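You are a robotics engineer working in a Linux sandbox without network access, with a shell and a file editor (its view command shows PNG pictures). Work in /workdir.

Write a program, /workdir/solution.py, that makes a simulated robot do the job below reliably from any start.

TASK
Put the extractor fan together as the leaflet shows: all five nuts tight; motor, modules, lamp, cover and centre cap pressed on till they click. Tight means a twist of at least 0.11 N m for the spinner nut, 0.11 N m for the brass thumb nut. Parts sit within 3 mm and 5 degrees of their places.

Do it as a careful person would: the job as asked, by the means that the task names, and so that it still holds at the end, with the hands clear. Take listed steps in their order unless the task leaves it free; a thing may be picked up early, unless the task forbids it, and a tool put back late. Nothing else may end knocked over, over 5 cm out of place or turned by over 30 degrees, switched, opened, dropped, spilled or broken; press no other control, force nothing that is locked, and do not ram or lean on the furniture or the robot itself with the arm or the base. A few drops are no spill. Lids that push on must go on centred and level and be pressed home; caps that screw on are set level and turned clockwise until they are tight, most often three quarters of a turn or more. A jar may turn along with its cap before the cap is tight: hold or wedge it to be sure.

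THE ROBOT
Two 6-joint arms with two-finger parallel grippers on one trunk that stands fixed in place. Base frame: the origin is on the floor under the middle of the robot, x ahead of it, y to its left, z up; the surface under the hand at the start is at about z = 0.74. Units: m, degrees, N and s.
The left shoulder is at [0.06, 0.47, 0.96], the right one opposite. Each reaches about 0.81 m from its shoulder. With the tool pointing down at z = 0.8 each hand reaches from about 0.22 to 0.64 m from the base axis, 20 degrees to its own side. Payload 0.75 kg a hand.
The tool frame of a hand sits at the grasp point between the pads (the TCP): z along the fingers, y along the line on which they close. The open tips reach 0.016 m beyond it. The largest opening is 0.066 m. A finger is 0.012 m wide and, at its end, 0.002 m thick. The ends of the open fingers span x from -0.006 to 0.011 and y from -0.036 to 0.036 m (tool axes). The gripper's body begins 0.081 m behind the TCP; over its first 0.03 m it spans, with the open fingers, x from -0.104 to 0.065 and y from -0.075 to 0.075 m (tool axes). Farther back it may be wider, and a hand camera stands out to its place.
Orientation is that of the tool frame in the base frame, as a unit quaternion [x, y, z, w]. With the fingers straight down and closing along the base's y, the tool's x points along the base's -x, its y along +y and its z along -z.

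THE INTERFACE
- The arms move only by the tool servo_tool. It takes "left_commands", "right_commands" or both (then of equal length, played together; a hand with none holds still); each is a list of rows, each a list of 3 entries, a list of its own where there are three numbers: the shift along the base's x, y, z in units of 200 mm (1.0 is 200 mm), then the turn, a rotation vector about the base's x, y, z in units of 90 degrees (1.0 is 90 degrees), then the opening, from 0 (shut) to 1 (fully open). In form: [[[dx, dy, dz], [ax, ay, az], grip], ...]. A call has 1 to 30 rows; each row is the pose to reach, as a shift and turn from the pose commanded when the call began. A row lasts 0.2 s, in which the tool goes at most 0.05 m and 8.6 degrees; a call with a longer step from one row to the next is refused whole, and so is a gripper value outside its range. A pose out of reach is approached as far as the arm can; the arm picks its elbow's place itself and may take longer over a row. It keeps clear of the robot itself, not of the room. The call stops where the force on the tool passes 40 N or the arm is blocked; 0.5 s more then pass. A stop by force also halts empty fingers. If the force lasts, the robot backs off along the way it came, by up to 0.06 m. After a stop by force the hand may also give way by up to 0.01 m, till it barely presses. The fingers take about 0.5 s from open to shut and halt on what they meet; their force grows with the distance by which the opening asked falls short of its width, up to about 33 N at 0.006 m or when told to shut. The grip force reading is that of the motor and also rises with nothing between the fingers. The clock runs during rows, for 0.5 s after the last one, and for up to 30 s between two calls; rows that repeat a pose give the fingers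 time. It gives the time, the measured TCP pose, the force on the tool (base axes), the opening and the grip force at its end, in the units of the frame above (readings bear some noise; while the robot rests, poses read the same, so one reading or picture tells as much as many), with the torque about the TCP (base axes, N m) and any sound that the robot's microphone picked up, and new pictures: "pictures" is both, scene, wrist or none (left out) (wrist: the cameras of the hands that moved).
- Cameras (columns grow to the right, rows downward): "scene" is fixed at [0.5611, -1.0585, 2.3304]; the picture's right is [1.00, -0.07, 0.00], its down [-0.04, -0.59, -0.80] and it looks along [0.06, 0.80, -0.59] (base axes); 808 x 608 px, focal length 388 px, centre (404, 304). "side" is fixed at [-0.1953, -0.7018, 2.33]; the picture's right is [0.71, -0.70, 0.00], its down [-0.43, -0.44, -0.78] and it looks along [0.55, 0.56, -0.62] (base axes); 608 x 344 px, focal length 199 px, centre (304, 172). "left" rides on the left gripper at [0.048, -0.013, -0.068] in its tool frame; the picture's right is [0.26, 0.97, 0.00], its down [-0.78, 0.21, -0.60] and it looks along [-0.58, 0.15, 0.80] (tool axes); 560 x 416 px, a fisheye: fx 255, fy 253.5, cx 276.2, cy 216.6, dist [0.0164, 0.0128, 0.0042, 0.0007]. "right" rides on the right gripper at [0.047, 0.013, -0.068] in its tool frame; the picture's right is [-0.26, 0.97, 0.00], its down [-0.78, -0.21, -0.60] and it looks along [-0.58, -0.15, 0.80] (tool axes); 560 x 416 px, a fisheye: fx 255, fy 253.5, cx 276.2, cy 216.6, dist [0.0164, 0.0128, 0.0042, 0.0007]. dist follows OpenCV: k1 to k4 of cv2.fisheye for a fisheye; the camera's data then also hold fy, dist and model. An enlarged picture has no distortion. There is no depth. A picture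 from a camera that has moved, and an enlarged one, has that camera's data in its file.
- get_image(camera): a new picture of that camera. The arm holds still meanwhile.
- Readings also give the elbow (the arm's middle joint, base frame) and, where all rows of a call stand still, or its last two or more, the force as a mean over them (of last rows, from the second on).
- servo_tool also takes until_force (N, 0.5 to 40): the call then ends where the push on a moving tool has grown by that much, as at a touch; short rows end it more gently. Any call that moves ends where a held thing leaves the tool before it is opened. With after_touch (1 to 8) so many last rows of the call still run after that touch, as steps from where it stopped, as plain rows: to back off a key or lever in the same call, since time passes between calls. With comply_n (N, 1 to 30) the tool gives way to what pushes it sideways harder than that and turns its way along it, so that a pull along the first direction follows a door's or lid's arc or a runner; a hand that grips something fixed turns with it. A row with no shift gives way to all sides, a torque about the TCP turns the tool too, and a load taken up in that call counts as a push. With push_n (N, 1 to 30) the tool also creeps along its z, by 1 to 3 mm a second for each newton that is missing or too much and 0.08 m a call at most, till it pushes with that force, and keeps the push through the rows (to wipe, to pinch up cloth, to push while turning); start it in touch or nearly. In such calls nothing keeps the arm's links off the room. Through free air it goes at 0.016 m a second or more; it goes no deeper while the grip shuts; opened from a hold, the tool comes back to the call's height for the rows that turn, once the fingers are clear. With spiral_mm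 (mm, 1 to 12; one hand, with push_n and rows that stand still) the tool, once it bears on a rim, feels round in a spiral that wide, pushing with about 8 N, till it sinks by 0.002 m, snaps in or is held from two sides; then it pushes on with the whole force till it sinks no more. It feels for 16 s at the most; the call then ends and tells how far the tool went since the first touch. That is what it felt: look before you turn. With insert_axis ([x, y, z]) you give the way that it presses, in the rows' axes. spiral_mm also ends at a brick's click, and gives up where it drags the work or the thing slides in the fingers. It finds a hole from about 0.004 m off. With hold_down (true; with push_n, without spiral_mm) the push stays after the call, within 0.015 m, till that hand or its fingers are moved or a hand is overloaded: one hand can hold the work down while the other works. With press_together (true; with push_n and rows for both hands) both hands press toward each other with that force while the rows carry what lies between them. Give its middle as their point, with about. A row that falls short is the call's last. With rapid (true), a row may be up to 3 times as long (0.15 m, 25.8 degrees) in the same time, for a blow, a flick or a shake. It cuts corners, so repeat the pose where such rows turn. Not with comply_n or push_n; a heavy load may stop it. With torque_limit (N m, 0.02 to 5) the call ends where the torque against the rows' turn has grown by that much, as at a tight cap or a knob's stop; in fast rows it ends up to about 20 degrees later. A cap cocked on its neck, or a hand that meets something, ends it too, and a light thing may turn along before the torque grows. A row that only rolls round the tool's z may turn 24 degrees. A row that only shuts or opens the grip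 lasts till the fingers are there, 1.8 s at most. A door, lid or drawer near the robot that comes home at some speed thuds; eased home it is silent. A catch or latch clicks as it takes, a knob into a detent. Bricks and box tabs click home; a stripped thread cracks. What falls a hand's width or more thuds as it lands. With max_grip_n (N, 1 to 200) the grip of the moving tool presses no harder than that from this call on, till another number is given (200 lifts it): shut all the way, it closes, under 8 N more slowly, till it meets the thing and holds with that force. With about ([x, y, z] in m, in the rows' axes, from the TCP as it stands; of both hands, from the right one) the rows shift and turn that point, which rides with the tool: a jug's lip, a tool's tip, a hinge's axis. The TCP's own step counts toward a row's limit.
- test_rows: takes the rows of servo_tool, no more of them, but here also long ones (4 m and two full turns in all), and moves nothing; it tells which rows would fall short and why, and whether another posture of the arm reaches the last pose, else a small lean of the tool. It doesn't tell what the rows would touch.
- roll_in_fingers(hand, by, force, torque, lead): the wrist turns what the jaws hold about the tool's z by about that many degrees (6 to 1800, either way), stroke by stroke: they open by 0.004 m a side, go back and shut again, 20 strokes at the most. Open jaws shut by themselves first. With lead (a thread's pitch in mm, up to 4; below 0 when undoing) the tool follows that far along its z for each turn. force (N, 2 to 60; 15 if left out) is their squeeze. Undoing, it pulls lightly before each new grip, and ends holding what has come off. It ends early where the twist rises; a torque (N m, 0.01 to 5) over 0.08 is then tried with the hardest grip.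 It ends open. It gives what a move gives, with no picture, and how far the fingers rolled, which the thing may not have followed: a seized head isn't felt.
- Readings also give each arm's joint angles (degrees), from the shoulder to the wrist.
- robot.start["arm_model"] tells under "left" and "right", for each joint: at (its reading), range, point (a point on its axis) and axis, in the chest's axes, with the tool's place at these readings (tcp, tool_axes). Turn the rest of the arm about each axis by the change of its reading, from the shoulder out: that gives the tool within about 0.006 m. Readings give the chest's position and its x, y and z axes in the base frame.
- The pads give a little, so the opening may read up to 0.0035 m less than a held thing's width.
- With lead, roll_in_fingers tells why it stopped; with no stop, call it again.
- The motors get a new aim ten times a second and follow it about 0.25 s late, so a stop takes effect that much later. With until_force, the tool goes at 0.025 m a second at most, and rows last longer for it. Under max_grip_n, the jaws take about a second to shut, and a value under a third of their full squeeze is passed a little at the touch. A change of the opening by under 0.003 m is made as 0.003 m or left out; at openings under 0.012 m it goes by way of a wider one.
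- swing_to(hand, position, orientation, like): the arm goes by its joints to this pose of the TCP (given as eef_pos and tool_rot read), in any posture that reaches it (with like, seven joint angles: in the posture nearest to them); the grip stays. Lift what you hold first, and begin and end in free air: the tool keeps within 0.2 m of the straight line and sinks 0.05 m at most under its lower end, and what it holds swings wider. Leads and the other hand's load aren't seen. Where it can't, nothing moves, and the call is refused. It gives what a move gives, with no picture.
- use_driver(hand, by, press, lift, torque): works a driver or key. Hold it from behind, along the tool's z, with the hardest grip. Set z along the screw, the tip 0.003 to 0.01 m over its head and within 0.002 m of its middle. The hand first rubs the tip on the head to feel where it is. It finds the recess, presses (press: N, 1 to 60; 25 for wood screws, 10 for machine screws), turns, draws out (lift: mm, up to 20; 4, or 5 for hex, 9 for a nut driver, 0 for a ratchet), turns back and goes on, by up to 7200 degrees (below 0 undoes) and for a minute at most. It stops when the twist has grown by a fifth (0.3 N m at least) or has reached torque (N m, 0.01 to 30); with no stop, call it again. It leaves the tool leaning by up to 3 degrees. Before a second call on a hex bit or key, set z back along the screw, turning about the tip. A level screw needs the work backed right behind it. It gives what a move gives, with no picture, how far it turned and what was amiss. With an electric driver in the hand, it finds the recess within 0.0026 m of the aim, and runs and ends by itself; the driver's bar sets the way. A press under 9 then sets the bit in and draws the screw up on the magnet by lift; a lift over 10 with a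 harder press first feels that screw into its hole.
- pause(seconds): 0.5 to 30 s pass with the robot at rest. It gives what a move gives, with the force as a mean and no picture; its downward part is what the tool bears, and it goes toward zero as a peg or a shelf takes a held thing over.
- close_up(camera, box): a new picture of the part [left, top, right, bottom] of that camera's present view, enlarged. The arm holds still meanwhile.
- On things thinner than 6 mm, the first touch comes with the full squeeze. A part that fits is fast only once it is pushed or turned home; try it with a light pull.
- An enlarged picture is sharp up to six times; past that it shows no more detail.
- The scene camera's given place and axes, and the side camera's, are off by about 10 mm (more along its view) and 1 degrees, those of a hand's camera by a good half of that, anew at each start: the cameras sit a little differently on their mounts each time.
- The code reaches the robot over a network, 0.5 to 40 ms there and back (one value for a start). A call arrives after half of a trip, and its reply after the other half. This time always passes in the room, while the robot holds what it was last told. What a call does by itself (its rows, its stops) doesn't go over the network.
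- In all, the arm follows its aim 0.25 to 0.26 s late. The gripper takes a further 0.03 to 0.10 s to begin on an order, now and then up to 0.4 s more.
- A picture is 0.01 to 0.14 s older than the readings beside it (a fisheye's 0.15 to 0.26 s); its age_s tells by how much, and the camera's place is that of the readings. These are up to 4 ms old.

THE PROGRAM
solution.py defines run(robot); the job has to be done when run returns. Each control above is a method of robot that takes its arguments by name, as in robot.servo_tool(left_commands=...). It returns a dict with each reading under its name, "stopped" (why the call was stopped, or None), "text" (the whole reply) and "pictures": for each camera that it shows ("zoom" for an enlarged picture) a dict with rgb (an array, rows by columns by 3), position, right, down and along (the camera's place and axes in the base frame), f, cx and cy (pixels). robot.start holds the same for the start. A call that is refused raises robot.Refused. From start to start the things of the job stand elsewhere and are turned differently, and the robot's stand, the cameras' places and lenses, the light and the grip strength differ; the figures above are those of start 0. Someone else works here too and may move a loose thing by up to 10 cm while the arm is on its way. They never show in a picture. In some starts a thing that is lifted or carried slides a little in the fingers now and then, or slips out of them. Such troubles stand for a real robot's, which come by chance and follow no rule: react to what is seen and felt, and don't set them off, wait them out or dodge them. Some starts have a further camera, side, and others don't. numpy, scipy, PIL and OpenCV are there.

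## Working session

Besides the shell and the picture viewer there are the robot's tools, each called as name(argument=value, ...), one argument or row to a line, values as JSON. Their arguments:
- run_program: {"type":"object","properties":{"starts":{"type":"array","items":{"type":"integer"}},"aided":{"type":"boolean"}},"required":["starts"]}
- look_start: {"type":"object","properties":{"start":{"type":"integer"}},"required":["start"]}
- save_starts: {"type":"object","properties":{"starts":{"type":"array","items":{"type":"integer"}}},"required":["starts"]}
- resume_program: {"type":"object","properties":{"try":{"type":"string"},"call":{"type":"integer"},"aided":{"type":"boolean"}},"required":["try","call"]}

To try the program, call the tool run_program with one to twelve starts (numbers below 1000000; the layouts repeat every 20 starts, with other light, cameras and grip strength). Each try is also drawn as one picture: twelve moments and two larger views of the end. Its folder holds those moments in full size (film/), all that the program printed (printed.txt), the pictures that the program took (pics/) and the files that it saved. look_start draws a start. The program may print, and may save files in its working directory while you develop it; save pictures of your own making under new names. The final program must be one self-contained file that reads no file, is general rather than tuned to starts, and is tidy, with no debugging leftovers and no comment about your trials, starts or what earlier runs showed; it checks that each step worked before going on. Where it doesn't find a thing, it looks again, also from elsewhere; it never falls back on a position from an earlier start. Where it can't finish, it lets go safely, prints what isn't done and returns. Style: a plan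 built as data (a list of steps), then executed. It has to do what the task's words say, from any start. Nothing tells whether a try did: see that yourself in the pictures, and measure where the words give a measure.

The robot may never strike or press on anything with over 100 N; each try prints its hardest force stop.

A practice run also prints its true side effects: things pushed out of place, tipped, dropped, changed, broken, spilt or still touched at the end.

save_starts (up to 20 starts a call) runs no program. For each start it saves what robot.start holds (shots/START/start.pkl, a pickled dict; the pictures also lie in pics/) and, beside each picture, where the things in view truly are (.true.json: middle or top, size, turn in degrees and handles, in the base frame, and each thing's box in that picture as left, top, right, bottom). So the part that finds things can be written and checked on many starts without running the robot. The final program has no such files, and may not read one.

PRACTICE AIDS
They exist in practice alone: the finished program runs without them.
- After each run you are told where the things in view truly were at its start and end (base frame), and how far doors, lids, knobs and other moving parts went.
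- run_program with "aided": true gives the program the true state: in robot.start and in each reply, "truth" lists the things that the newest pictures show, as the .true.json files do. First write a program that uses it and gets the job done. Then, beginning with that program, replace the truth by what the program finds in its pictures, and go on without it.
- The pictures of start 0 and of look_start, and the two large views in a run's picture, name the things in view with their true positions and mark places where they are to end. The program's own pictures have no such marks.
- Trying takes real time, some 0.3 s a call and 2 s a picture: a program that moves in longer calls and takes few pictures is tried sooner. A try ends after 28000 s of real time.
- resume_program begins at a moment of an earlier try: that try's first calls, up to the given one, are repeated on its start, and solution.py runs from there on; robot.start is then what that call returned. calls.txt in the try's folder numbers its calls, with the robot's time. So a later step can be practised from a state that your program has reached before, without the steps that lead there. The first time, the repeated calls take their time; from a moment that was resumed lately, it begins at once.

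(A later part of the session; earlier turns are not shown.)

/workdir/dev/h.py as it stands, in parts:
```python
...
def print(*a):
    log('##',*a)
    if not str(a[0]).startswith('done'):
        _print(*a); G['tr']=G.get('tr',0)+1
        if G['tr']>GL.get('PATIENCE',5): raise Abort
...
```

```bash
cd /workdir; sed -n 291,560p src/s8_fitter.py; cat src/s9_plan.py; cat dev/h.py dev/sv.py
```

```text
        goal = pose @ inverse(held)
        self._carry(arm, move(z=16) @ goal)
        glide(arm, move(z=5) @ goal, 5.0)
        descend(arm, goal, PAD, arm.touch_force() - 1, 2.0)
        part.pose = move(*(arm.tool() @ held - pose)[:2, 3]) @ pose
        let_go(arm, arm.width() + 2)

    def _put_aside(self, arm, fitting):
        """Puts the held part down on a free spot."""
        part, held = arm.load
        for rest in part.kind.rests:
            _, pose = self._plan_relay(arm, fitting, inverse(held), arm.width(), rest, self.terrain())
            if pose is not None:
                return self._put_down(arm, pose)
        raise Trouble(f"there is no room to put the {part.kind.name} down")

    def _offer(self, arm, fitting):
        """Brings the held part over its seat and measures both there. Returns the seat, turned as the part will go in."""
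        for _ in range(4):
            hold = inverse(arm.load[1])
            costs, seats = self._seat_costs(arm, fitting, hold[None], np.array([arm.width()]), self.terrain())
            tools = move(z=fitting.entry + fitting.hover) @ self.housing @ seats @ hold
            costs = costs[:, 0] + effort(arm, tools)
            if fitting.thread:
                costs += 3 * (arm.solve(tools)[:, 5] + STROKE)
            if np.isinf(costs.min()):
                self._put_aside(arm, fitting)
                raise Trouble(f"the {arm.name} hand cannot put the {fitting.kind.name} on as it holds it")
            seat = seats[costs.argmin()]
            self._carry(arm, tools[costs.argmin()])
            if not self.measure_held(arm):
                self.find_housing(arm)
            elif length((inverse(self.housing @ seat) @ arm.tool() @ arm.load[1])[:2, 3]) < 9:
                break
        else:
            raise Trouble("the housing was not seen under the part")
        held = arm.load[1]
        if fitting.thread and (length(fitting.kind.middle(held)[:2] - [0.7, 0]) > 2.7 or lean(DOWN @ held) > 7 * DEG
                               or not 0.5 < held[2, 3] - FINGERTIP < 8):
            self._put_aside(arm, fitting)
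            raise Trouble(f"the {fitting.kind.name} was not straight in the fingers")
        if fitting.thread:
            arm.load = (arm.load[0], move(*fitting.kind.middle(held)) @ DOWN @ turn("z", heading(DOWN @ held))
                        @ move(z=-fitting.kind.waist))
        if fitting.kind.symmetry in (0, IMPELLER.symmetry):
            seat = seat @ turn("z", heading(inverse(self.housing @ seat) @ arm.tool() @ arm.load[1]))
        return seat

    def _height(self, arm, seat):
        """How far the held part is above its seat."""
        return (inverse(self.housing @ seat) @ arm.tool() @ arm.load[1])[2, 3]

    def _insert(self, arm, fitting, seat):
        """Lowers the held part into what takes it, feeling for the way in if it stops at the entry."""
        held = arm.load[1]
        goal = self.housing @ seat @ inverse(held)
        glide(arm, move(z=fitting.entry + 11) @ goal, 5.0)
        force = arm.touch_force()
        settle(arm, move(z=fitting.entry + 0.5) @ goal, held, 0.7, 2.5)
        descend(arm, move(z=fitting.entry - 8) @ goal if fitting.entry > 12 else goal, held, force, 2.0)
        if self._height(arm, seat) > fitting.inside():
            arm.feel_round(8, 3)
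        if fitting.entry > 12 and self._height(arm, seat) < fitting.inside():
            descend(arm, goal, held, force, 7.0)

    def _press(self, arm):
        """Presses harder and harder until there is a click; tells whether there was."""
        clicks = self.link.clicks
        for _ in range(16):
            if self.link.clicks > clicks or arm.push() > HARDEST_PRESS:
                break
            arm.bear_down(3.0)
        return self.link.clicks > clicks

    def _press_with_tips(self, arm, part):
        """Presses a part that sits in its place with the fingertips; tells whether it clicked."""
        kind = part.kind
        arm.grip = float(np.clip(kind.widths[0] - 8, 6, 24))
        top = kind.shape.skin[length(kind.shape.skin[:, :2]) > arm.grip / 2, 2].max()
        tip = move(3, 0, FINGERTIP)
        poses = self.housing @ part.seat @ move(z=top) @ turn("z", around(4 if kind.symmetry else 12)) @ DOWN @ inverse(tip)
        costs = effort(arm, poses)
        if np.isinf(costs.min()):
            raise Trouble(f"the {arm.name} hand cannot press the {kind.name}")
        goal, clicks = poses[costs.argmin()], self.link.clicks
        travel(arm, move(z=30) @ goal, self.terrain())
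        glide(arm, move(z=12) @ goal, 5.0)
        descend(arm, goal, tip, arm.touch_force(), 3.0)
        self._press(arm)
        glide(arm, move(z=50) @ arm.tool())
        return self.link.clicks > clicks

    def _regrip(self, arm, fitting, height, inset):
        """Opens the fingers around a nut on its thread, winds the hand back, and grips it inset from the roll axis."""
        def goal():
            pose = self.housing @ fitting.seat @ move(z=height + fitting.kind.tips + 3) @ DOWN
            return pose @ turn("z", heading(inverse(pose) @ arm.tool())) @ inverse(PAD @ move(inset))

        width = fitting.kind.widths[0]
        if arm.width() < width + 3:
            arm.relax()
            arm.set_grip(width + GAP_TO_LET_GO, rest=0)
        centre(arm, goal(), 3.0)
        arm.roll(-STROKE)
        self.measure_housing(self.look(arm, goal()[:3, 3], 75, without=HOUSING))
        centre(arm, goal(), 1.3)
        arm.set_grip(width - 8, rest=1)
        if not grips(arm, width):
            raise Trouble(f"the {fitting.kind.name} was not there to be gripped again")

    @staticmethod
    def _twist(arm, angle, step, torque):
        """Turns the hand to an angle while it bears down, which keeps the housing from turning along; gives the stop."""
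        arm.relax(push=11)
        try:
            arm.roll(angle, step, torque)
        except Trouble as trouble:
            for stop in (TORQUE_MET, SLIPPED):
                if stop in str(trouble):
                    return stop
            raise
        return None

    def _screw(self, arm, fitting, part, height):
        """Turns the nut between the fingers down from a height, stroke by stroke and then tight, and lets it go."""
        thread, snug = fitting.thread, height < 1
        for stroke in range(1, int(height / thread.pitch) + 12):
            if not arm.load:
                self._regrip(arm, fitting, height, 3.0 if snug else 1.5)
            if snug:
                stop = self._twist(arm, arm.aim[5] + 48 * DEG, 8 * DEG, thread.torque)
                if stop is TORQUE_MET:
                    return let_go(arm, fitting.kind.widths[0] + 2)
                snug = stop is SLIPPED
            else:
                snug = self._twist(arm, STROKE, None, 0.08) is not None
                height = max(height - thread.pitch * STROKE / np.pi, 0)
            if arm.load and self._height(arm, fitting.seat) > fitting.inside():
                if snug or stroke > 2:
                    raise Trouble(f"the {fitting.kind.name} did not take the thread")
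                arm.roll(-STROKE)
                height = thread.span
                continue
            arm.load, part.seat = None, fitting.seat
        raise Trouble(f"the {fitting.kind.name} did not get tight")

    def _put_on(self, arm, fitting, part):
        """Puts the held part on and lets it go; tells whether it clicked home or got tight."""
        seat, clicks = self._offer(arm, fitting), self.link.clicks
        self._insert(arm, fitting, seat)
        if fitting.thread:
            if self._height(arm, seat) < 1.5:
                self._put_aside(arm, fitting)
                part.pose = part.kind.flipped(part.pose)
                raise Trouble(f"the {fitting.kind.name} slid over the thread, so it is the wrong way up")
            self.housing = move(*0.7 * (arm.tool() @ arm.load[1] - self.housing @ seat)[:2, 3]) @ self.housing
            self._screw(arm, fitting, part, fitting.thread.span)
            return True
        clicked = fitting.clicks and (self.link.clicks > clicks or self._press(arm))
        if not clicked and self._height(arm, seat) > (fitting.inside() if fitting.clicks else 3.5):
            raise Trouble(f"the {fitting.kind.name} did not go in")
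        part.seat = seat
        let_go(arm, fitting.kind.widths[0] if fitting.kind is not TIMER else 0)
        return clicked

    def _see_seated(self, fitting, part, arm):
        """How high a part that was let go at its seat sits above it; None if it is not there or askew."""
        for bearing in (None, 30, -30):
            if bearing is not None:
                arm = self.use(min(self.arms, key=lambda arm: min(reach_costs(arm, (self.housing @ part.seat)[:3, 3]), 99)))
                arm.grip = WIDEST
                self.find_housing(arm)
                go_to_view(arm, self.terrain(), part.kind.middle(self.housing @ part.seat), 140 + part.kind.radius, bearing, 22)
            elif arm is None:
                continue
            pose = self.measure_seated(arm, part, fitting.entry)
            if pose is not None and length((pose - part.seat)[:2, 3]) < 2.8 and lean(pose) < 8 * DEG:
                return arm, pose[2, 3] - part.seat[2, 3]
        return arm, None

    def fit_part(self, fitting):
        """Carries out a fitting and makes sure that it worked, trying again in whatever way is called for."""
        part = self._work_costs(self.housing[None], [other for other in self.to_do if other.kind is fitting.kind])[1]
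        for attempt in range(8):
            try:
                if self._try_fitting(fitting, part, attempt):
                    self.to_do.remove(fitting)
                    part.done = True
                    return
            except Trouble as trouble:
                print(f"{fitting.kind.name}: {trouble}; trying again")
                self._recover(fitting)
        raise Trouble(f"the {fitting.kind.name} could not be fitted")

    def _try_fitting(self, fitting, part, attempt):
        arm, fast = None, False
        if part.seat is None:
            if attempt % 3 == 2 and self.holder(part):
                self._put_aside(self.holder(part), fitting)
            if not self.holder(part) and self._work_costs(self.housing[None], [fitting])[0][0] > 4:
                self.bring_housing(1)
            arm = self.holder(part) or self._take(part, fitting)
            fast = self._put_on(arm, fitting, part)
            if fast and fitting.clicks:
                return True
        for _ in range(3):
            arm, height = self._see_seated(fitting, part, arm)
            if height is None or not (fitting.clicks or fitting.thread) and height > 2.5:
                part.pose, part.lost, part.seat = self.housing @ part.seat, True, None
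                raise Trouble(f"the {fitting.kind.name} is not in its place")
            if height < 2.0 and fast or not (fitting.clicks or fitting.thread):
                return True
            if fitting.clicks:
                if self._press_with_tips(arm, part):
                    return True
            else:
                poses = self.housing @ part.seat @ move(z=max(height, 0) + part.kind.tips + 3) @ MOTOR.spins @ DOWN @ inverse(PAD)
                goal = poses[np.abs(arm.solve(poses)[:, 5] + STROKE - 15 * DEG).argmin()]
                travel(arm, goal @ move(z=-STANDOFF), self.terrain())
                approach(arm, goal, part.kind.widths[0])
                self._screw(arm, fitting, part, max(height, 0))
            fast = True
        raise Trouble(f"the {fitting.kind.name} does not go all the way home")

    def _recover(self, fitting):
        """Gets the hands free after a trouble; a part that has left the fingers is looked for at its seat or below."""
        for arm in self.arms:
            if arm.load and arm.width() < 0.5 * min(filter(None, arm.load[0].kind.widths)):
                part, held = arm.load
                arm.load, part.pose = None, arm.tool() @ held
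                if length((part.pose - self.housing @ fitting.seat)[:2, 3]) < 12:
                    part.seat = fitting.seat @ turn("z", heading(inverse(self.housing) @ part.pose))
                else:
                    part.lost = True
            if arm.tool()[2, 3] > TABLE + 170:
                continue
            try:
                if arm.load:
                    glide(arm, move(z=30) @ arm.tool())
                else:
                    let_go(arm, arm.width() + 2)
            except Trouble as trouble:
                print(f"while getting clear: {trouble}")

    def clear_hands(self):
        """Puts down what is still held and takes both hands away."""
        for arm in self.arms:
            if arm.load:
                self._put_aside(self.use(arm), next(fitting for fitting in self.to_do if fitting.kind is arm.load[0].kind))
        for arm in self.arms:
            park(arm, self.high_terrain())


# --------------------------------------------------------------------------------------- plan

FITTINGS = [
    ("press the motor in", Fitting(MOTOR, move(DUCT_X, 0, 6), 13.7, clicks=True)),
    ("put the impeller on", Fitting(IMPELLER, move(DUCT_X, 0, 37), 32)),
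    ("tighten the spinner nut", Fitting(SPINNER, move(DUCT_X, 0, 61), 8, thread=Thread(1.0, 5.4, 0.18))),
    ("press the lamp in", Fitting(LAMP, move(SOCKET_X, -58, PLATE_TOP), 7.3, clicks=True)),
    ("press the humidity sensor in", Fitting(SENSOR, move(SOCKET_X, -8, PLATE_TOP), 7.7, clicks=True)),
    ("press the timer in", Fitting(TIMER, move(SOCKET_X, 42, PLATE_TOP), 7.7, clicks=True)),
    ("press the cover on", Fitting(COVER, move(SOCKET_X, 20, PLATE_TOP), 7.7, clicks=True, hover=38)),
    ("put the grille on", Fitting(GRILLE, move(DUCT_X, 0, 64.5), 13)),
    *((f"tighten thumb nut {number}", Fitting(NUT, move(x, y, 69), 10, thread=Thread(0.8, 4.4, 0.2)))
      for number, (x, y) in enumerate(STUDS, 1)),
    ("press the centre cap on", Fitting(CAP, move(DUCT_X, 0, 82.6), 5.4, clicks=True)),
]

PLAN = [
    ("calibrate the left arm", Fitter.calibrate, (0,)),
    ("find the leaflet", Fitter.find_leaflet, ()),
    ("find the left board", Fitter.find_board, (0,)),
    ("calibrate the right arm", Fitter.calibrate, (1,)),
    ("find the right board", Fitter.find_board, (1,)),
    ("find the parts", Fitter.find_parts, ()),
    ("bring the housing within reach", Fitter.bring_housing, ()),
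    *((name, Fitter.fit_part, (fitting,)) for name, fitting in FITTINGS),
]


def carry_out(fitter, plan):
    """Does the steps in their order, a step that fails once more, and stops at one that fails again."""
    for index, (name, action, arguments) in enumerate(plan):
        for _ in range(2):
            try:
                action(fitter, *arguments)
                print(f"done: {name}")
                break
            except Trouble as trouble:
                print(f"{name}: {trouble}")
        else:
            print("not done: " + "; ".join(name for name, _, _ in plan[index:]))
            break
    try:
        fitter.clear_hands()
    except Trouble as trouble:
        print(f"the hands are not clear: {trouble}")


def run(robot):
    carry_out(Fitter(robot, [fitting for _, fitting in FITTINGS]), PLAN)


# ---- dev harness
import pickle, time, sys, io, traceback
np.set_printoptions(precision=1, suppress=True, linewidth=220)
RESUME=globals().get('RESUME')
G=dict(link=None,t0=time.time(),ov=0)
LOG=open('log.txt','w',buffering=1); _print=print
def log(*a): _print('%4d %4.0f'%(G['link'].count,G['link'].readings['clock']) if G['link'] and hasattr(G['link'],'count') else '',*a,file=LOG)
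def print(*a):
    log('##',*a)
    if not str(a[0]).startswith('done'):
        _print(*a); G['tr']=G.get('tr',0)+1
        if G['tr']>GL.get('PATIENCE',5): raise Abort
class Abort(Exception): pass
def overlay(view,items,tag):
    im=view.rgb.copy()
    for shape,pose in items:
        for p in view.edges(shape,pose)[1]: cv2.circle(im,tuple(int(c) for c in np.rint(p*16)),14,(255,0,255),-1,cv2.LINE_AA,4)
    cv2.imwrite('ov_%04d_%s.jpg'%(G['link'].count,tag),im[...,::-1])
def wrap(owner,name,after=None,before=None):
    f=getattr(owner,name) if not isinstance(owner,dict) else owner[name]
    def g(*a,**k):
        c=before(*a,**k) if before else None
        r=f(*a,**k)
        if after: after(r,c,*a,**k)
        return r
    if isinstance(owner,dict): owner[name]=g
    else: setattr(owner,name,g)
def pv(p): return '%s L%.0f h%.0f'%(p[:3,3],lean(p)/DEG,heading(p)/DEG)
def _call(r,c,s,name,**k):
    s.count=getattr(s,'count',0)+1; G['link']=s
    if r.get('heard') or r.get('stopped'): log('   >',name,r.get('heard') or '',r.get('stopped') or '')
    if 'spiral_mm' in k: log('   spiral',[l for l in r['text'].split('\n') if not l.startswith(('left_','right_','chest','clock','left joints','right joints','stops so'))])
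wrap(Link,'call',_call)
def _look(v,c,arm,*a):
    G['view']=v; pickle.dump(dict(f=v.focal,cx=v.centre[0]+.5,cy=v.centre[1]+.5,pose=v.pose,tool=arm.tool(),width=round(arm.width()),neutral=v.neutral,png=cv2.imencode('.png',v.rgb)[1]),open('v_%04d.pkl'%G['link'].count,'wb'))
wrap(Arm,'look',_look)
GL=globals()
def _rh(m,c,view,shape,pose,*a):
    d=to_vector(inverse(pose)@m.pose); log('  housing %.2f'%m.score,d[:3],d[3:]/DEG); G['hm']=(shape,m.pose)
wrap(GL,'refind_housing',_rh)
wrap(GL,'search_housing',lambda m,c,*a:log('  search housing %.2f'%m.score,pv(m.pose)))
wrap(GL,'search_flat',lambda m,c,*a:log('  flat %.2f'%m.score,pv(m.pose)))
wrap(GL,'sight_fingers',lambda m,c,*a:log('  fingers',m and '%.2f'%m.score))
wrap(GL,'calibrate',lambda r,c,arm,f,h,*a:len(h)>5 and log('  cal',pv(r[0]),r[1]))
wrap(GL,'examine',lambda m,c,*a:G.update(ex=m))
wrap(GL,'rate',lambda m,c,*a:G.setdefault('rates',[]).append(m))
def _assign(sc,c,s,*a): log('  scores',' '.join('%s %.2f'%(p.kind.name[:5],v) for p,v in sc.items()))
wrap(Bench,'_assign',_assign)
def _fp(r,c,s):
    for p in c: log('  part',p.kind.name,'LOST' if p.lost else pv(p.pose))
wrap(Bench,'find_parts',_fp,lambda s:[p for p in s.parts if p.lost])
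def _ml(r,c,s,arm,p):
    m=G['ex']; o=[x.score for x in G['rates'] if x.pose[:3,2]@m.pose[:3,2]<.5]
    log('  loose',p.kind.name,'%.2f (other way %.2f)'%(m.score,max(o,default=0)),pv(m.pose),'moved',p.kind.middle(m.pose)-p.kind.middle(c)); overlay(G['view'],[(p.kind.shape,m.pose)],'loose')
wrap(Bench,'measure_loose',_ml,lambda s,arm,p:(G.update(rates=[]),p.pose)[1])
def _mh(r,c,s,arm):
    p,h=arm.load; v=G['view']; d=to_vector(h@inverse(c)); v.screens.pop(); m=fit([v],p.kind.shape,arm.tool()@h,.3)
    log('  held %.2f'%m.score,h[:3,3],'L%.1f'%(lean(DOWN@h)/DEG),'slid',p.kind.middle(h)-p.kind.middle(c),d[3:]/DEG,'w %.1f'%arm.width()); overlay(v,[(p.kind.shape,arm.tool()@h),G['hm']],'held')
wrap(Bench,'measure_held',_mh,lambda s,arm:arm.load[1])
def _ms(r,c,s,arm,p,reach):
    m=max(G['rates'],key=lambda m:m.score); log('  seated %.2f'%m.score,pv(inverse(s.housing@p.seat)@m.pose)); overlay(G['view'],[(p.kind.shape,m.pose)],'seated')
wrap(Bench,'measure_seated',_ms,lambda *a:G.update(rates=[]))
wrap(Fitter,'_plan_hold',lambda h,c,s,p,f,n:log('  hold',h.arm.name,'pitch %.0f lean %.0f'%(lean(DOWN@inverse(p.pose)@h.tool)/DEG,lean(DOWN@h.tool)/DEG),'w',h.width,'relay '+pv(h.relay) if h.relay is not None else '','%.1fs'%(time.time()-c)),lambda *a:time.time())
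wrap(Fitter,'_drag',lambda r,c,s,arm,hold,w,way:log('  dragged',arm.name,pv(way[0]),'->',pv(way[-1]),'got',pv(s.housing),'hold',hold[:3,3],'pitch %.0f'%(lean(DOWN@hold)/DEG)))
wrap(GL,'grab',lambda r,c,arm,goal,w:log('  grab miss',miss(arm,goal,PAD)[:3],'w %.1f'%arm.width()))
wrap(GL,'settle',lambda r,c,arm,goal,tip,*a:log('   settle',r,miss(arm,goal,tip)[:3],'F',arm.push(),'n',G['link'].count-c),lambda *a:G['link'].count)
wrap(GL,'descend',lambda r,c,arm,goal,tip,f,s:log('   descend',miss(arm,goal,tip)[:3],'F %.1f/%.1f'%(arm.push(),f),'n',G['link'].count-c),lambda *a:G['link'].count)
wrap(Fitter,'_insert',lambda r,c,s,arm,f,seat:log('  inserted',pv(inverse(s.housing@seat)@arm.tool()@arm.load[1])))
wrap(Fitter,'_press',lambda r,c,s,arm:log('  press',r,'F',arm.push(),'moved',arm.tool()[:3,3]-c),lambda s,arm:arm.tool()[:3,3])
def _roll(r,c,arm,angle,step=None,torque=None):
    if torque: f=G['fitting']; log('   roll',r,'%.0f'%(arm.joints()[5]/DEG),(inverse(G['fitter'].housing@f.seat)@arm.tool()@move(z=FINGERTIP+f.kind.tips))[:3,3],'F',arm.push(),'M',arm.reading('moment')[2],'w %.1f'%arm.width())
wrap(Fitter,'_twist',lambda r,c,arm,*a:_roll(r,c,arm,*a)); Fitter._twist=staticmethod(Fitter._twist)
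wrap(GL,'centre',lambda r,c,arm,goal,t:G['link'].count>c[0] and log('   centre',c[1],'->',miss(arm,goal,PAD)[:3],'n',G['link'].count-c[0]),lambda arm,goal,t:(G['link'].count,miss(arm,goal,PAD)[:3]))
NAMED={id(v):k for k,v in GL.items() if isinstance(v,(Kind,Shape))}; NAMED.update({id(f):i for i,(n,f) in enumerate(FITTINGS)})
class Pk(pickle.Pickler):
    def persistent_id(s,o): return NAMED.get(id(o)) if isinstance(o,(Kind,Shape,Fitting)) else None
class Up(pickle.Unpickler):
    def persistent_load(s,i): return FITTINGS[i][1] if isinstance(i,int) else GL[i]
def state_of(f):
    idx=f.parts.index
    return dict(f={k:v for k,v in f.__dict__.items() if k not in('link','arms','parts')},parts=[p.__dict__ for p in f.parts],arms=[{**a.__dict__,'link':None,'load':a.load and (idx(a.load[0]),a.load[1])} for a in f.arms],link={k:v for k,v in f.link.__dict__.items() if k!='robot'}|{'readings':{k:v for k,v in f.link.readings.items() if k!='pictures'}})
def restore(path,robot):
    D=Up(open(path,'rb')).load(); f=Fitter.__new__(Fitter); f.__dict__.update(D['f']); f.link=Link.__new__(Link); f.link.__dict__.update(D['link']); f.link.robot=robot; f.parts=[Part(**p) for p in D['parts']]; f.arms=[]
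    for d in D['arms']:
        a=Arm.__new__(Arm); a.__dict__.update(d); a.link=f.link; a.load=a.load and (f.parts[a.load[0]],a.load[1]); f.arms.append(a)
    G['link']=f.link; G['fitter']=f; return f
def stepper(i,name,action):
    def go(f,*a):
        G['fitter']=f; G['fitting']=a[0] if a else None
        if G.get('step')!=i: Pk(open('state%d.pkl'%i,'wb')).dump(state_of(f))
        G['step']=i; log('== %d %s (real %.0f s, cpu %.0f)'%(i,name,time.time()-G['t0'],time.process_time())); getattr(f,action.__name__)(*a)
    return go
PLAN=[(n,stepper(i,n,a),x) for i,(n,a,x) in enumerate(PLAN)]
def run(robot):
    try:
        if RESUME: carry_out(restore('/workdir/runs/%s/state%d.pkl'%RESUME[:2],robot),PLAN[RESUME[1]:RESUME[2]])
        else: carry_out(Fitter(robot,[f for _,f in FITTINGS]),PLAN[:GL.get('LAST')])
    except Abort: log('ABORT'); _print('ABORT')
    except Exception: log(traceback.format_exc()); raise
    log('END real %.0f'%(time.time()-G['t0'])); _print('END',G['link'].readings['clock'])
def _det(r,c,s,name,**k):
    if 'out of reach' in r.get('text',''): log('   TEXT',[l for l in r['text'].split('\n') if 'reach' in l or 'joint' in l])
    if GL.get('DETAIL') and G.get('fitting') and getattr(G['fitting'],'thread',None):
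        f=G['fitting']
        for arm in G['fitter'].arms:
            P=inverse(G['fitter'].housing@f.seat); T=move(z=FINGERTIP+f.kind.tips); p=(P@arm.tool()@T)[:3,3]
            if length(p)<40: log('      .',name[:5],p,'aim',(P@arm.tool(arm.aim-arm.sag)@T)[:3,3],'L%.1f'%(lean(DOWN@arm.tool())/DEG),'roll %.0f'%(arm.joints()[5]/DEG),'w %.1f'%arm.width(),'F',np.array(arm.reading('wrist_force')),'M %.2f'%arm.reading('moment')[2],'sag',arm.sag/DEG)
wrap(Link,'call',_det)
from lib import *
import pickle,glob,time
np.set_printoptions(precision=2,suppress=True,linewidth=200)
def unpack(d):
    return View(dict(rgb=cv2.imdecode(d['png'],1),f=d['f'],cx=d['cx'],cy=d['cy']),d['pose'],[(fingers_shape(d.get("width",66)),d["tool"])],d.get("neutral",np.zeros(3)))
def survey_data(s):
    return pickle.load(open(sorted(glob.glob('/workdir/runs/*_start%d/survey.pkl'%s))[-1],'rb'))
def sheet(ims,cols,size,out='/workdir/pics/a.png'):
    ims=[cv2.resize(m,(size,size),interpolation=cv2.INTER_AREA) for m in ims]; ims+=[0*ims[0]]*(-len(ims)%cols)
    cv2.imwrite(out,np.vstack([np.hstack(ims[i:i+cols]) for i in range(0,len(ims),cols)])[...,::-1])
NAMES={'fan motor':MOTOR,'impeller':IMPELLER,'spinner nut':SPINNER,'pilot lamp':LAMP,'humidity sensor':SENSOR,'timer module':TIMER,'terminal cover':COVER,'fan grille':GRILLE,'brass thumb nut':NUT,'brass centre cap':CAP}
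STARTS=[0,1,2,4,6,9,10,11,14,15,16,18]
def true_parts(D):
    """truth in the arms' frame"""
    H=D['S']['right'][1]; t=[t for t in D['T'] if t['name']=='fan housing'][-1]
    F=H@inverse(move(t['centre'][0]*1000,t['centre'][1]*1000,TABLE)@turn('z',t['yaw']*DEG))
    return [(NAMES[t['name']],apply(F,np.array([t['centre']])*1000)[0],t.get('tilt',0)) for t in D['T'] if t['name'] in NAMES]
```

```bash
cd /workdir; grep -n "scores\|part \|==\|##" runs/052_start30/log.txt | head -60 | cut -c1-220; echo; grep -n "scores\|part \|==\|##\|loose lamp" runs/052_start35/log.txt | head -80 | cut -c1-220
```

```text
1:   2    2 == 0 calibrate the left arm (real 2 s, cpu 1)
13:  22   37 ## done: calibrate the left arm
14:  22   37 == 1 find the leaflet (real 62 s, cpu 5)
16:  25   44 ## done: find the leaflet
17:  25   44 == 2 find the left board (real 73 s, cpu 5)
19:  27   47 ## done: find the left board
20:  27   47 == 3 calibrate the right arm (real 79 s, cpu 5)
33:  47   83 ## done: calibrate the right arm
34:  47   83 == 4 find the right board (real 138 s, cpu 10)
36:  49   86 ## done: find the right board
37:  49   86 == 5 find the parts (real 142 s, cpu 10)
38:  52   91   scores motor 0.63 impel 0.77 spinn 0.00 lamp 0.00 humid 0.00 timer 0.00 termi 0.43 grill 0.79 thumb 0.72 thumb 0.57 thumb 0.00 thumb 0.00 centr 0.00
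39:  54   97   scores motor 0.63 impel 0.77 spinn 0.45 lamp 0.00 humid 0.00 timer 0.00 termi 0.43 grill 0.79 thumb 0.74 thumb 0.72 thumb 0.00 thumb 0.00 centr 0.00
40:  56  101   scores motor 0.63 impel 0.77 spinn 0.45 lamp 0.00 humid 0.00 timer 0.00 termi 0.62 grill 0.79 thumb 0.74 thumb 0.72 thumb 0.00 thumb 0.00 centr 0.00
41:  58  107   scores motor 0.63 impel 0.77 spinn 0.45 lamp 0.00 humid 0.00 timer 0.00 termi 0.62 grill 0.79 thumb 0.77 thumb 0.72 thumb 0.00 thumb 0.00 centr 0.00
42:  60  113   scores motor 0.63 impel 0.77 spinn 0.45 lamp 0.00 humid 0.00 timer 0.00 termi 0.62 grill 0.79 thumb 0.77 thumb 0.72 thumb 0.00 thumb 0.00 centr 0.00
43:  63  118   scores motor 0.63 impel 0.77 spinn 0.45 lamp 0.73 humid 1.00 timer 0.67 termi 0.62 grill 0.79 thumb 0.77 thumb 0.76 thumb 0.74 thumb 0.72 centr 0.00
44:  65  124   scores motor 0.63 impel 0.77 spinn 0.45 lamp 0.73 humid 1.00 timer 0.67 termi 0.62 grill 0.79 thumb 0.77 thumb 0.76 thumb 0.74 thumb 0.72 centr 0.65
45:  67  128   scores motor 0.63 impel 0.77 spinn 0.45 lamp 0.73 humid 1.00 timer 0.67 termi 0.62 grill 0.79 thumb 0.77 thumb 0.76 thumb 0.74 thumb 0.72 centr 0.65
46:  69  132   scores motor 0.63 impel 0.77 spinn 0.45 lamp 0.73 humid 1.00 timer 0.67 termi 0.69 grill 0.79 thumb 0.77 thumb 0.76 thumb 0.74 thumb 0.72 centr 0.65
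47:  71  137   scores motor 0.63 impel 0.77 spinn 0.45 lamp 0.73 humid 1.00 timer 0.67 termi 0.69 grill 0.79 thumb 0.77 thumb 0.76 thumb 0.74 thumb 0.72 centr 0.65
48:  73  141   scores motor 0.63 impel 0.77 spinn 0.45 lamp 0.73 humid 1.00 timer 0.67 termi 0.69 grill 0.79 thumb 0.77 thumb 0.76 thumb 0.74 thumb 0.72 centr 0.65
49:  75  147   scores motor 0.63 impel 0.77 spinn 0.45 lamp 0.73 humid 1.00 timer 0.67 termi 0.69 grill 0.79 thumb 0.77 thumb 0.76 thumb 0.74 thumb 0.72 centr 0.65
50:  77  150   scores motor 0.63 impel 0.77 spinn 0.45 lamp 0.73 humid 1.00 timer 0.67 termi 0.69 grill 0.79 thumb 0.77 thumb 0.76 thumb 0.74 thumb 0.72 centr 0.68
51:  79  155   scores motor 0.63 impel 0.77 spinn 0.45 lamp 0.73 humid 1.00 timer 0.67 termi 0.69 grill 0.79 thumb 0.77 thumb 0.76 thumb 0.74 thumb 0.72 centr 0.68
52:  81  160   scores motor 0.63 impel 0.77 spinn 0.45 lamp 0.73 humid 1.00 timer 0.67 termi 0.69 grill 0.79 thumb 0.77 thumb 0.76 thumb 0.74 thumb 0.72 centr 0.68
53:  83  166   scores motor 0.63 impel 0.77 spinn 0.45 lamp 0.73 humid 1.00 timer 0.67 termi 0.69 grill 0.79 thumb 0.77 thumb 0.76 thumb 0.74 thumb 0.72 centr 0.68
54:  83  166   part motor [364.1 138.8 748.3] L0 h0
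55:  83  166   part impeller [378.5 352.  747.4] L0 h13
56:  83  166   part spinner nut [222.7 279.3 751.2] L90 h-92
57:  83  166   part lamp [ 499.5 -444.4  746.8] L0 h-0
58:  83  166   part humidity sensor [ 375.3 -339.2  747.6] L0 h-1
59:  83  166   part timer [ 302.7 -521.7  748.6] L90 h125
60:  83  166   part terminal cover [ 543.4 -382.8  749. ] L9 h105
61:  83  166   part grille [543.3 279.6 749. ] L0 h12
62:  83  166   part thumb nut [326.3 216.2 747.3] L0 h0
63:  83  166   part thumb nut [ 416.4 -398.7  747.3] L0 h-0
64:  83  166   part thumb nut [ 453.2 -413.8  747.8] L0 h-0
65:  83  166   part thumb nut [416.7 227.5 747.5] L0 h0
66:  83  166   part centre cap [ 361.1 -241.7  748.5] L0 h-0
67:  83  166 ## done: find the parts
68:  83  166 == 6 bring the housing within reach (real 286 s, cpu 44)
74:  96  191 ## done: bring the housing within reach
75:  96  191 == 7 press the motor in (real 324 s, cpu 46)
89: 134  238 ## done: press the motor in
90: 134  238 == 8 put the impeller on (real 404 s, cpu 48)
104: 168  276 ## done: put the impeller on
105: 168  276 == 9 tighten the spinner nut (real 477 s, cpu 50)
106: 168  276 ## spinner nut: the left hand cannot get there; trying again
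107: 170  279 ## spinner nut: the left hand cannot get there; trying again
108: 172  282 ## spinner nut: the left hand cannot get there; trying again
109: 172  282 ## spinner nut: the left hand cannot get there; trying again
110: 172  282 ## spinner nut: the left hand cannot get there; trying again
111: 172  282 ## spinner nut: the left hand cannot get there; trying again
112: 172  282 ## spinner nut: the left hand cannot get there; trying again
113: 172  282 ## spinner nut: the left hand cannot get there; trying again

1:   2    2 == 0 calibrate the left arm (real 2 s, cpu 1)
13:  22   39 ## done: calibrate the left arm
14:  22   39 == 1 find the leaflet (real 61 s, cpu 5)
16:  25   46 ## done: find the leaflet
17:  25   46 == 2 find the left board (real 70 s, cpu 5)
19:  27   49 ## done: find the left board
20:  27   49 == 3 calibrate the right arm (real 76 s, cpu 6)
33:  47   85 ## done: calibrate the right arm
34:  47   85 == 4 find the right board (real 127 s, cpu 11)
36:  49   88 ## done: find the right board
37:  49   88 == 5 find the parts (real 134 s, cpu 11)
38:  52   93   scores motor 0.64 impel 0.78 spinn 0.69 lamp 0.00 humid 0.00 timer 0.00 termi 0.45 grill 0.72 thumb 0.76 thumb 0.00 thumb 0.00 thumb 0.00 centr 0.00
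39:  54  100   scores motor 0.64 impel 0.78 spinn 0.69 lamp 0.00 humid 0.00 timer 0.00 termi 0.46 grill 0.72 thumb 0.77 thumb 0.00 thumb 0.00 thumb 0.00 centr 0.00
40:  56  107   scores motor 0.64 impel 0.78 spinn 0.69 lamp 0.00 humid 0.00 timer 0.00 termi 0.46 grill 0.72 thumb 0.77 thumb 0.00 thumb 0.00 thumb 0.00 centr 0.00
41:  58  111   scores motor 0.64 impel 0.78 spinn 0.69 lamp 0.00 humid 0.00 timer 0.00 termi 0.46 grill 0.72 thumb 0.77 thumb 0.67 thumb 0.00 thumb 0.00 centr 0.00
42:  60  116   scores motor 0.64 impel 0.78 spinn 0.69 lamp 0.00 humid 0.00 timer 0.00 termi 0.46 grill 0.72 thumb 0.77 thumb 0.67 thumb 0.00 thumb 0.00 centr 0.00
43:  63  123   scores motor 0.64 impel 0.78 spinn 0.69 lamp 0.00 humid 1.03 timer 0.87 termi 0.55 grill 0.72 thumb 0.77 thumb 0.69 thumb 0.67 thumb 0.66 centr 0.65
44:  65  129   scores motor 0.64 impel 0.78 spinn 0.69 lamp 0.00 humid 1.03 timer 0.87 termi 0.68 grill 0.72 thumb 0.77 thumb 0.69 thumb 0.67 thumb 0.66 centr 0.65
45:  67  133   scores motor 0.64 impel 0.78 spinn 0.69 lamp 0.00 humid 1.03 timer 0.87 termi 0.68 grill 0.72 thumb 0.77 thumb 0.69 thumb 0.67 thumb 0.66 centr 0.65
46:  69  138   scores motor 0.64 impel 0.78 spinn 0.69 lamp 0.00 humid 1.03 timer 0.87 termi 0.68 grill 0.72 thumb 0.77 thumb 0.69 thumb 0.67 thumb 0.66 centr 0.65
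47:  71  141   scores motor 0.64 impel 0.78 spinn 0.69 lamp 0.00 humid 1.03 timer 0.87 termi 0.68 grill 0.72 thumb 0.77 thumb 0.69 thumb 0.68 thumb 0.67 centr 0.65
48:  73  147   scores motor 0.64 impel 0.78 spinn 0.69 lamp 0.00 humid 1.03 timer 0.87 termi 0.68 grill 0.72 thumb 0.77 thumb 0.69 thumb 0.68 thumb 0.67 centr 0.65
49:  75  150   scores motor 0.64 impel 0.78 spinn 0.69 lamp 0.00 humid 1.03 timer 0.87 termi 0.68 grill 0.72 thumb 0.77 thumb 0.69 thumb 0.68 thumb 0.67 centr 0.65
50:  77  156   scores motor 0.64 impel 0.78 spinn 0.69 lamp 0.00 humid 1.03 timer 0.87 termi 0.68 grill 0.72 thumb 0.77 thumb 0.69 thumb 0.68 thumb 0.67 centr 0.65
51:  79  162   scores motor 0.64 impel 0.78 spinn 0.69 lamp 0.00 humid 1.03 timer 0.87 termi 0.68 grill 0.72 thumb 0.77 thumb 0.69 thumb 0.68 thumb 0.67 centr 0.65
52:  81  168   scores motor 0.64 impel 0.78 spinn 0.69 lamp 0.00 humid 1.03 timer 0.87 termi 0.68 grill 0.72 thumb 0.77 thumb 0.69 thumb 0.68 thumb 0.67 centr 0.65
53:  83  174   scores motor 0.64 impel 0.78 spinn 0.69 lamp 0.00 humid 1.03 timer 0.87 termi 0.68 grill 0.72 thumb 0.77 thumb 0.69 thumb 0.68 thumb 0.67 centr 0.65
54:  85  179   scores motor 0.64 impel 0.78 spinn 0.69 lamp 0.00 humid 1.03 timer 0.87 termi 0.68 grill 0.72 thumb 0.77 thumb 0.69 thumb 0.68 thumb 0.67 centr 0.65
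55:  87  182   scores motor 0.64 impel 0.78 spinn 0.69 lamp 0.00 humid 1.03 timer 0.87 termi 0.68 grill 0.72 thumb 0.77 thumb 0.69 thumb 0.68 thumb 0.67 centr 0.65
56:  89  189   scores motor 0.64 impel 0.78 spinn 0.69 lamp 0.00 humid 1.03 timer 0.87 termi 0.68 grill 0.72 thumb 0.77 thumb 0.69 thumb 0.68 thumb 0.67 centr 0.65
57:  91  193   scores motor 0.64 impel 0.78 spinn 0.69 lamp 0.00 humid 1.03 timer 0.87 termi 0.68 grill 0.72 thumb 0.77 thumb 0.69 thumb 0.68 thumb 0.67 centr 0.65
58:  93  197   scores motor 0.64 impel 0.78 spinn 0.69 lamp 0.00 humid 1.03 timer 0.87 termi 0.68 grill 0.72 thumb 0.77 thumb 0.69 thumb 0.68 thumb 0.67 centr 0.65
59:  95  204   scores motor 0.64 impel 0.78 spinn 0.69 lamp 0.00 humid 1.03 timer 0.87 termi 0.68 grill 0.72 thumb 0.77 thumb 0.69 thumb 0.68 thumb 0.67 centr 0.65
60:  95  204   part motor [337.1 131.1 748.7] L0 h-0
61:  95  204   part impeller [347.9 235.4 747. ] L0 h59
62:  95  204   part spinner nut [485.8  57.5 748.7] L0 h0
63:  95  204   part lamp LOST
64:  95  204   part humidity sensor [ 479.4 -360.4  748. ] L0 h69
65:  95  204   part timer [ 285.  -478.3  748.5] L10 h78
66:  95  204   part terminal cover [ 371.4 -540.8  751.1] L0 h168
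67:  95  204   part grille [496.9 305.1 748.8] L0 h42
68:  95  204   part thumb nut [559.4 190.7 748.8] L0 h-0
69:  95  204   part thumb nut [ 529.  -293.   748.6] L0 h-0
70:  95  204   part thumb nut [ 588.2 -296.   739.1] L0 h-0
71:  95  204   part thumb nut [312.6 318.7 745.3] L33 h178
72:  95  204   part centre cap [ 443.2 -439.1  749. ] L0 h0
73:  95  204 ## done: find the parts
74:  95  204 == 6 bring the housing within reach (real 319 s, cpu 56)
90: 134  275 ## done: bring the housing within reach
91: 134  275 == 7 press the motor in (real 428 s, cpu 62)
105: 166  317 ## done: press the motor in
106: 166  317 == 8 put the impeller on (real 496 s, cpu 64)
120: 194  351 ## done: put the impeller on
121: 194  351 == 9 tighten the spinner nut (real 553 s, cpu 65)
123: 194  351 ## spinner nut: the left hand has no free way; trying again
166: 304  524 ## done: tighten the spinner nut
167: 304  524 == 10 press the lamp in (real 879 s, cpu 76)
168: 306  529   scores lamp 0.00
169: 308  533   scores lamp 0.00
170: 310  536   scores lamp 0.00
171: 312  539   scores lamp 0.00
172: 314  542   scores lamp 0.00
173: 316  545   scores lamp 0.00
174: 318  548   scores lamp 0.00
175: 320  551   scores lamp 0.00
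176: 322  554   scores lamp 0.00
177: 324  556   scores lamp 0.00
178: 327  561   scores lamp 0.00
179: 329  564   scores lamp 0.56
180: 329  564   part lamp [ 270.1 -515.6  742.1] L14 h-103
182: 331  567   loose lamp 0.15 (other way 0.11) [ 272.  -532.1  756.9] L85 h-178 moved [ 4.2 -5.2  4. ]
183: 333  570   scores lamp 0.00
184: 335  572   scores lamp 0.00
185: 337  576   scores lamp 0.00
186: 339  578   scores lamp 0.00
187: 341  581   scores lamp 0.00
188: 343  584   scores lamp 0.00
189: 345  586   scores lamp 0.38
190: 347  589   scores lamp 0.38
191: 349  592   scores lamp 0.38
```

```bash
cd /workdir; ls shots | head -30; ls shots/0 shots/0/pics; python3 -c "
import json,glob
f=sorted(glob.glob('shots/0/**/*.true.json',recursive=True))[0]; print(f); print(open(f).read()[:1500])"
```

```text
0
1
10
11
12
13
14
15
16
17
18
19
2
3
4
5
6
7
8
9
shots/0:
pics
start.pkl

shots/0/pics:
000_left.json
000_left.png
000_left.true.json
000_right.json
000_right.png
000_right.true.json
000_scene.json
000_scene.png
000_scene.true.json
000_side.json
000_side.png
000_side.true.json
shots/0/pics/000_left.true.json
{"time_s": 0.0, "things": [{"name": "fan housing", "centre": [0.442, -0.027, 0.779], "size": [0.216, 0.16, 0.079], "yaw": -2.0, "tilt": 0, "foot_top_z": [0.74, 0.819], "box": [147, 103, 256, 236]}, {"name": "impeller", "centre": [0.349, 0.444, 0.761], "size": [0.085, 0.089, 0.024], "yaw": 164.0, "tilt": 0, "foot_top_z": [0.749, 0.773], "box": [422, 174, 459, 212]}, {"name": "fan grille", "centre": [0.486, 0.338, 0.761], "size": [0.134, 0.134, 0.024], "yaw": 177.0, "tilt": 0, "foot_top_z": [0.749, 0.773], "box": [333, 202, 412, 254]}, {"name": "fan motor", "centre": [0.321, 0.216, 0.78], "size": [0.04, 0.04, 0.063], "yaw": -125.0, "tilt": 0, "foot_top_z": [0.749, 0.812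], "box": [340, 135, 370, 164]}, {"name": "spinner nut", "centre": [0.534, 0.189, 0.758], "size": [0.024, 0.024, 0.018], "yaw": 126.0, "tilt": 0, "foot_top_z": [0.749, 0.767], "box": [293, 236, 306, 250]}, {"name": "timer module", "centre": [0.4, -0.192, 0.764], "size": [0.022, 0.034, 0.03], "yaw": 178.0, "tilt": 0, "foot_top_z": [0.749, 0.778], "box": [92, 134, 120, 159]}, {"name": "humidity sensor", "centre": [0.322, -0.421, 0.764], "size": [0.022, 0.022, 0.03], "yaw": -19.0, "tilt": 0, "foot_top_z": [0.749, 0.778], "box": [-1, 82, 24, 109]}, {"name": "pilot lamp", "centre": [0.528, -0.367, 0.761], "size": [0.014, 0.014, 0.024], "yaw": 161.0, "tilt": 0, "foot_top_z": [0.749, 0.773], "box": [41, 187, 52, 199]}, {"name": "terminal cover", "centre": [0.381, -0.351, 0.767], "size": [0.042, 0.099, 0.036], "yaw": -99
```

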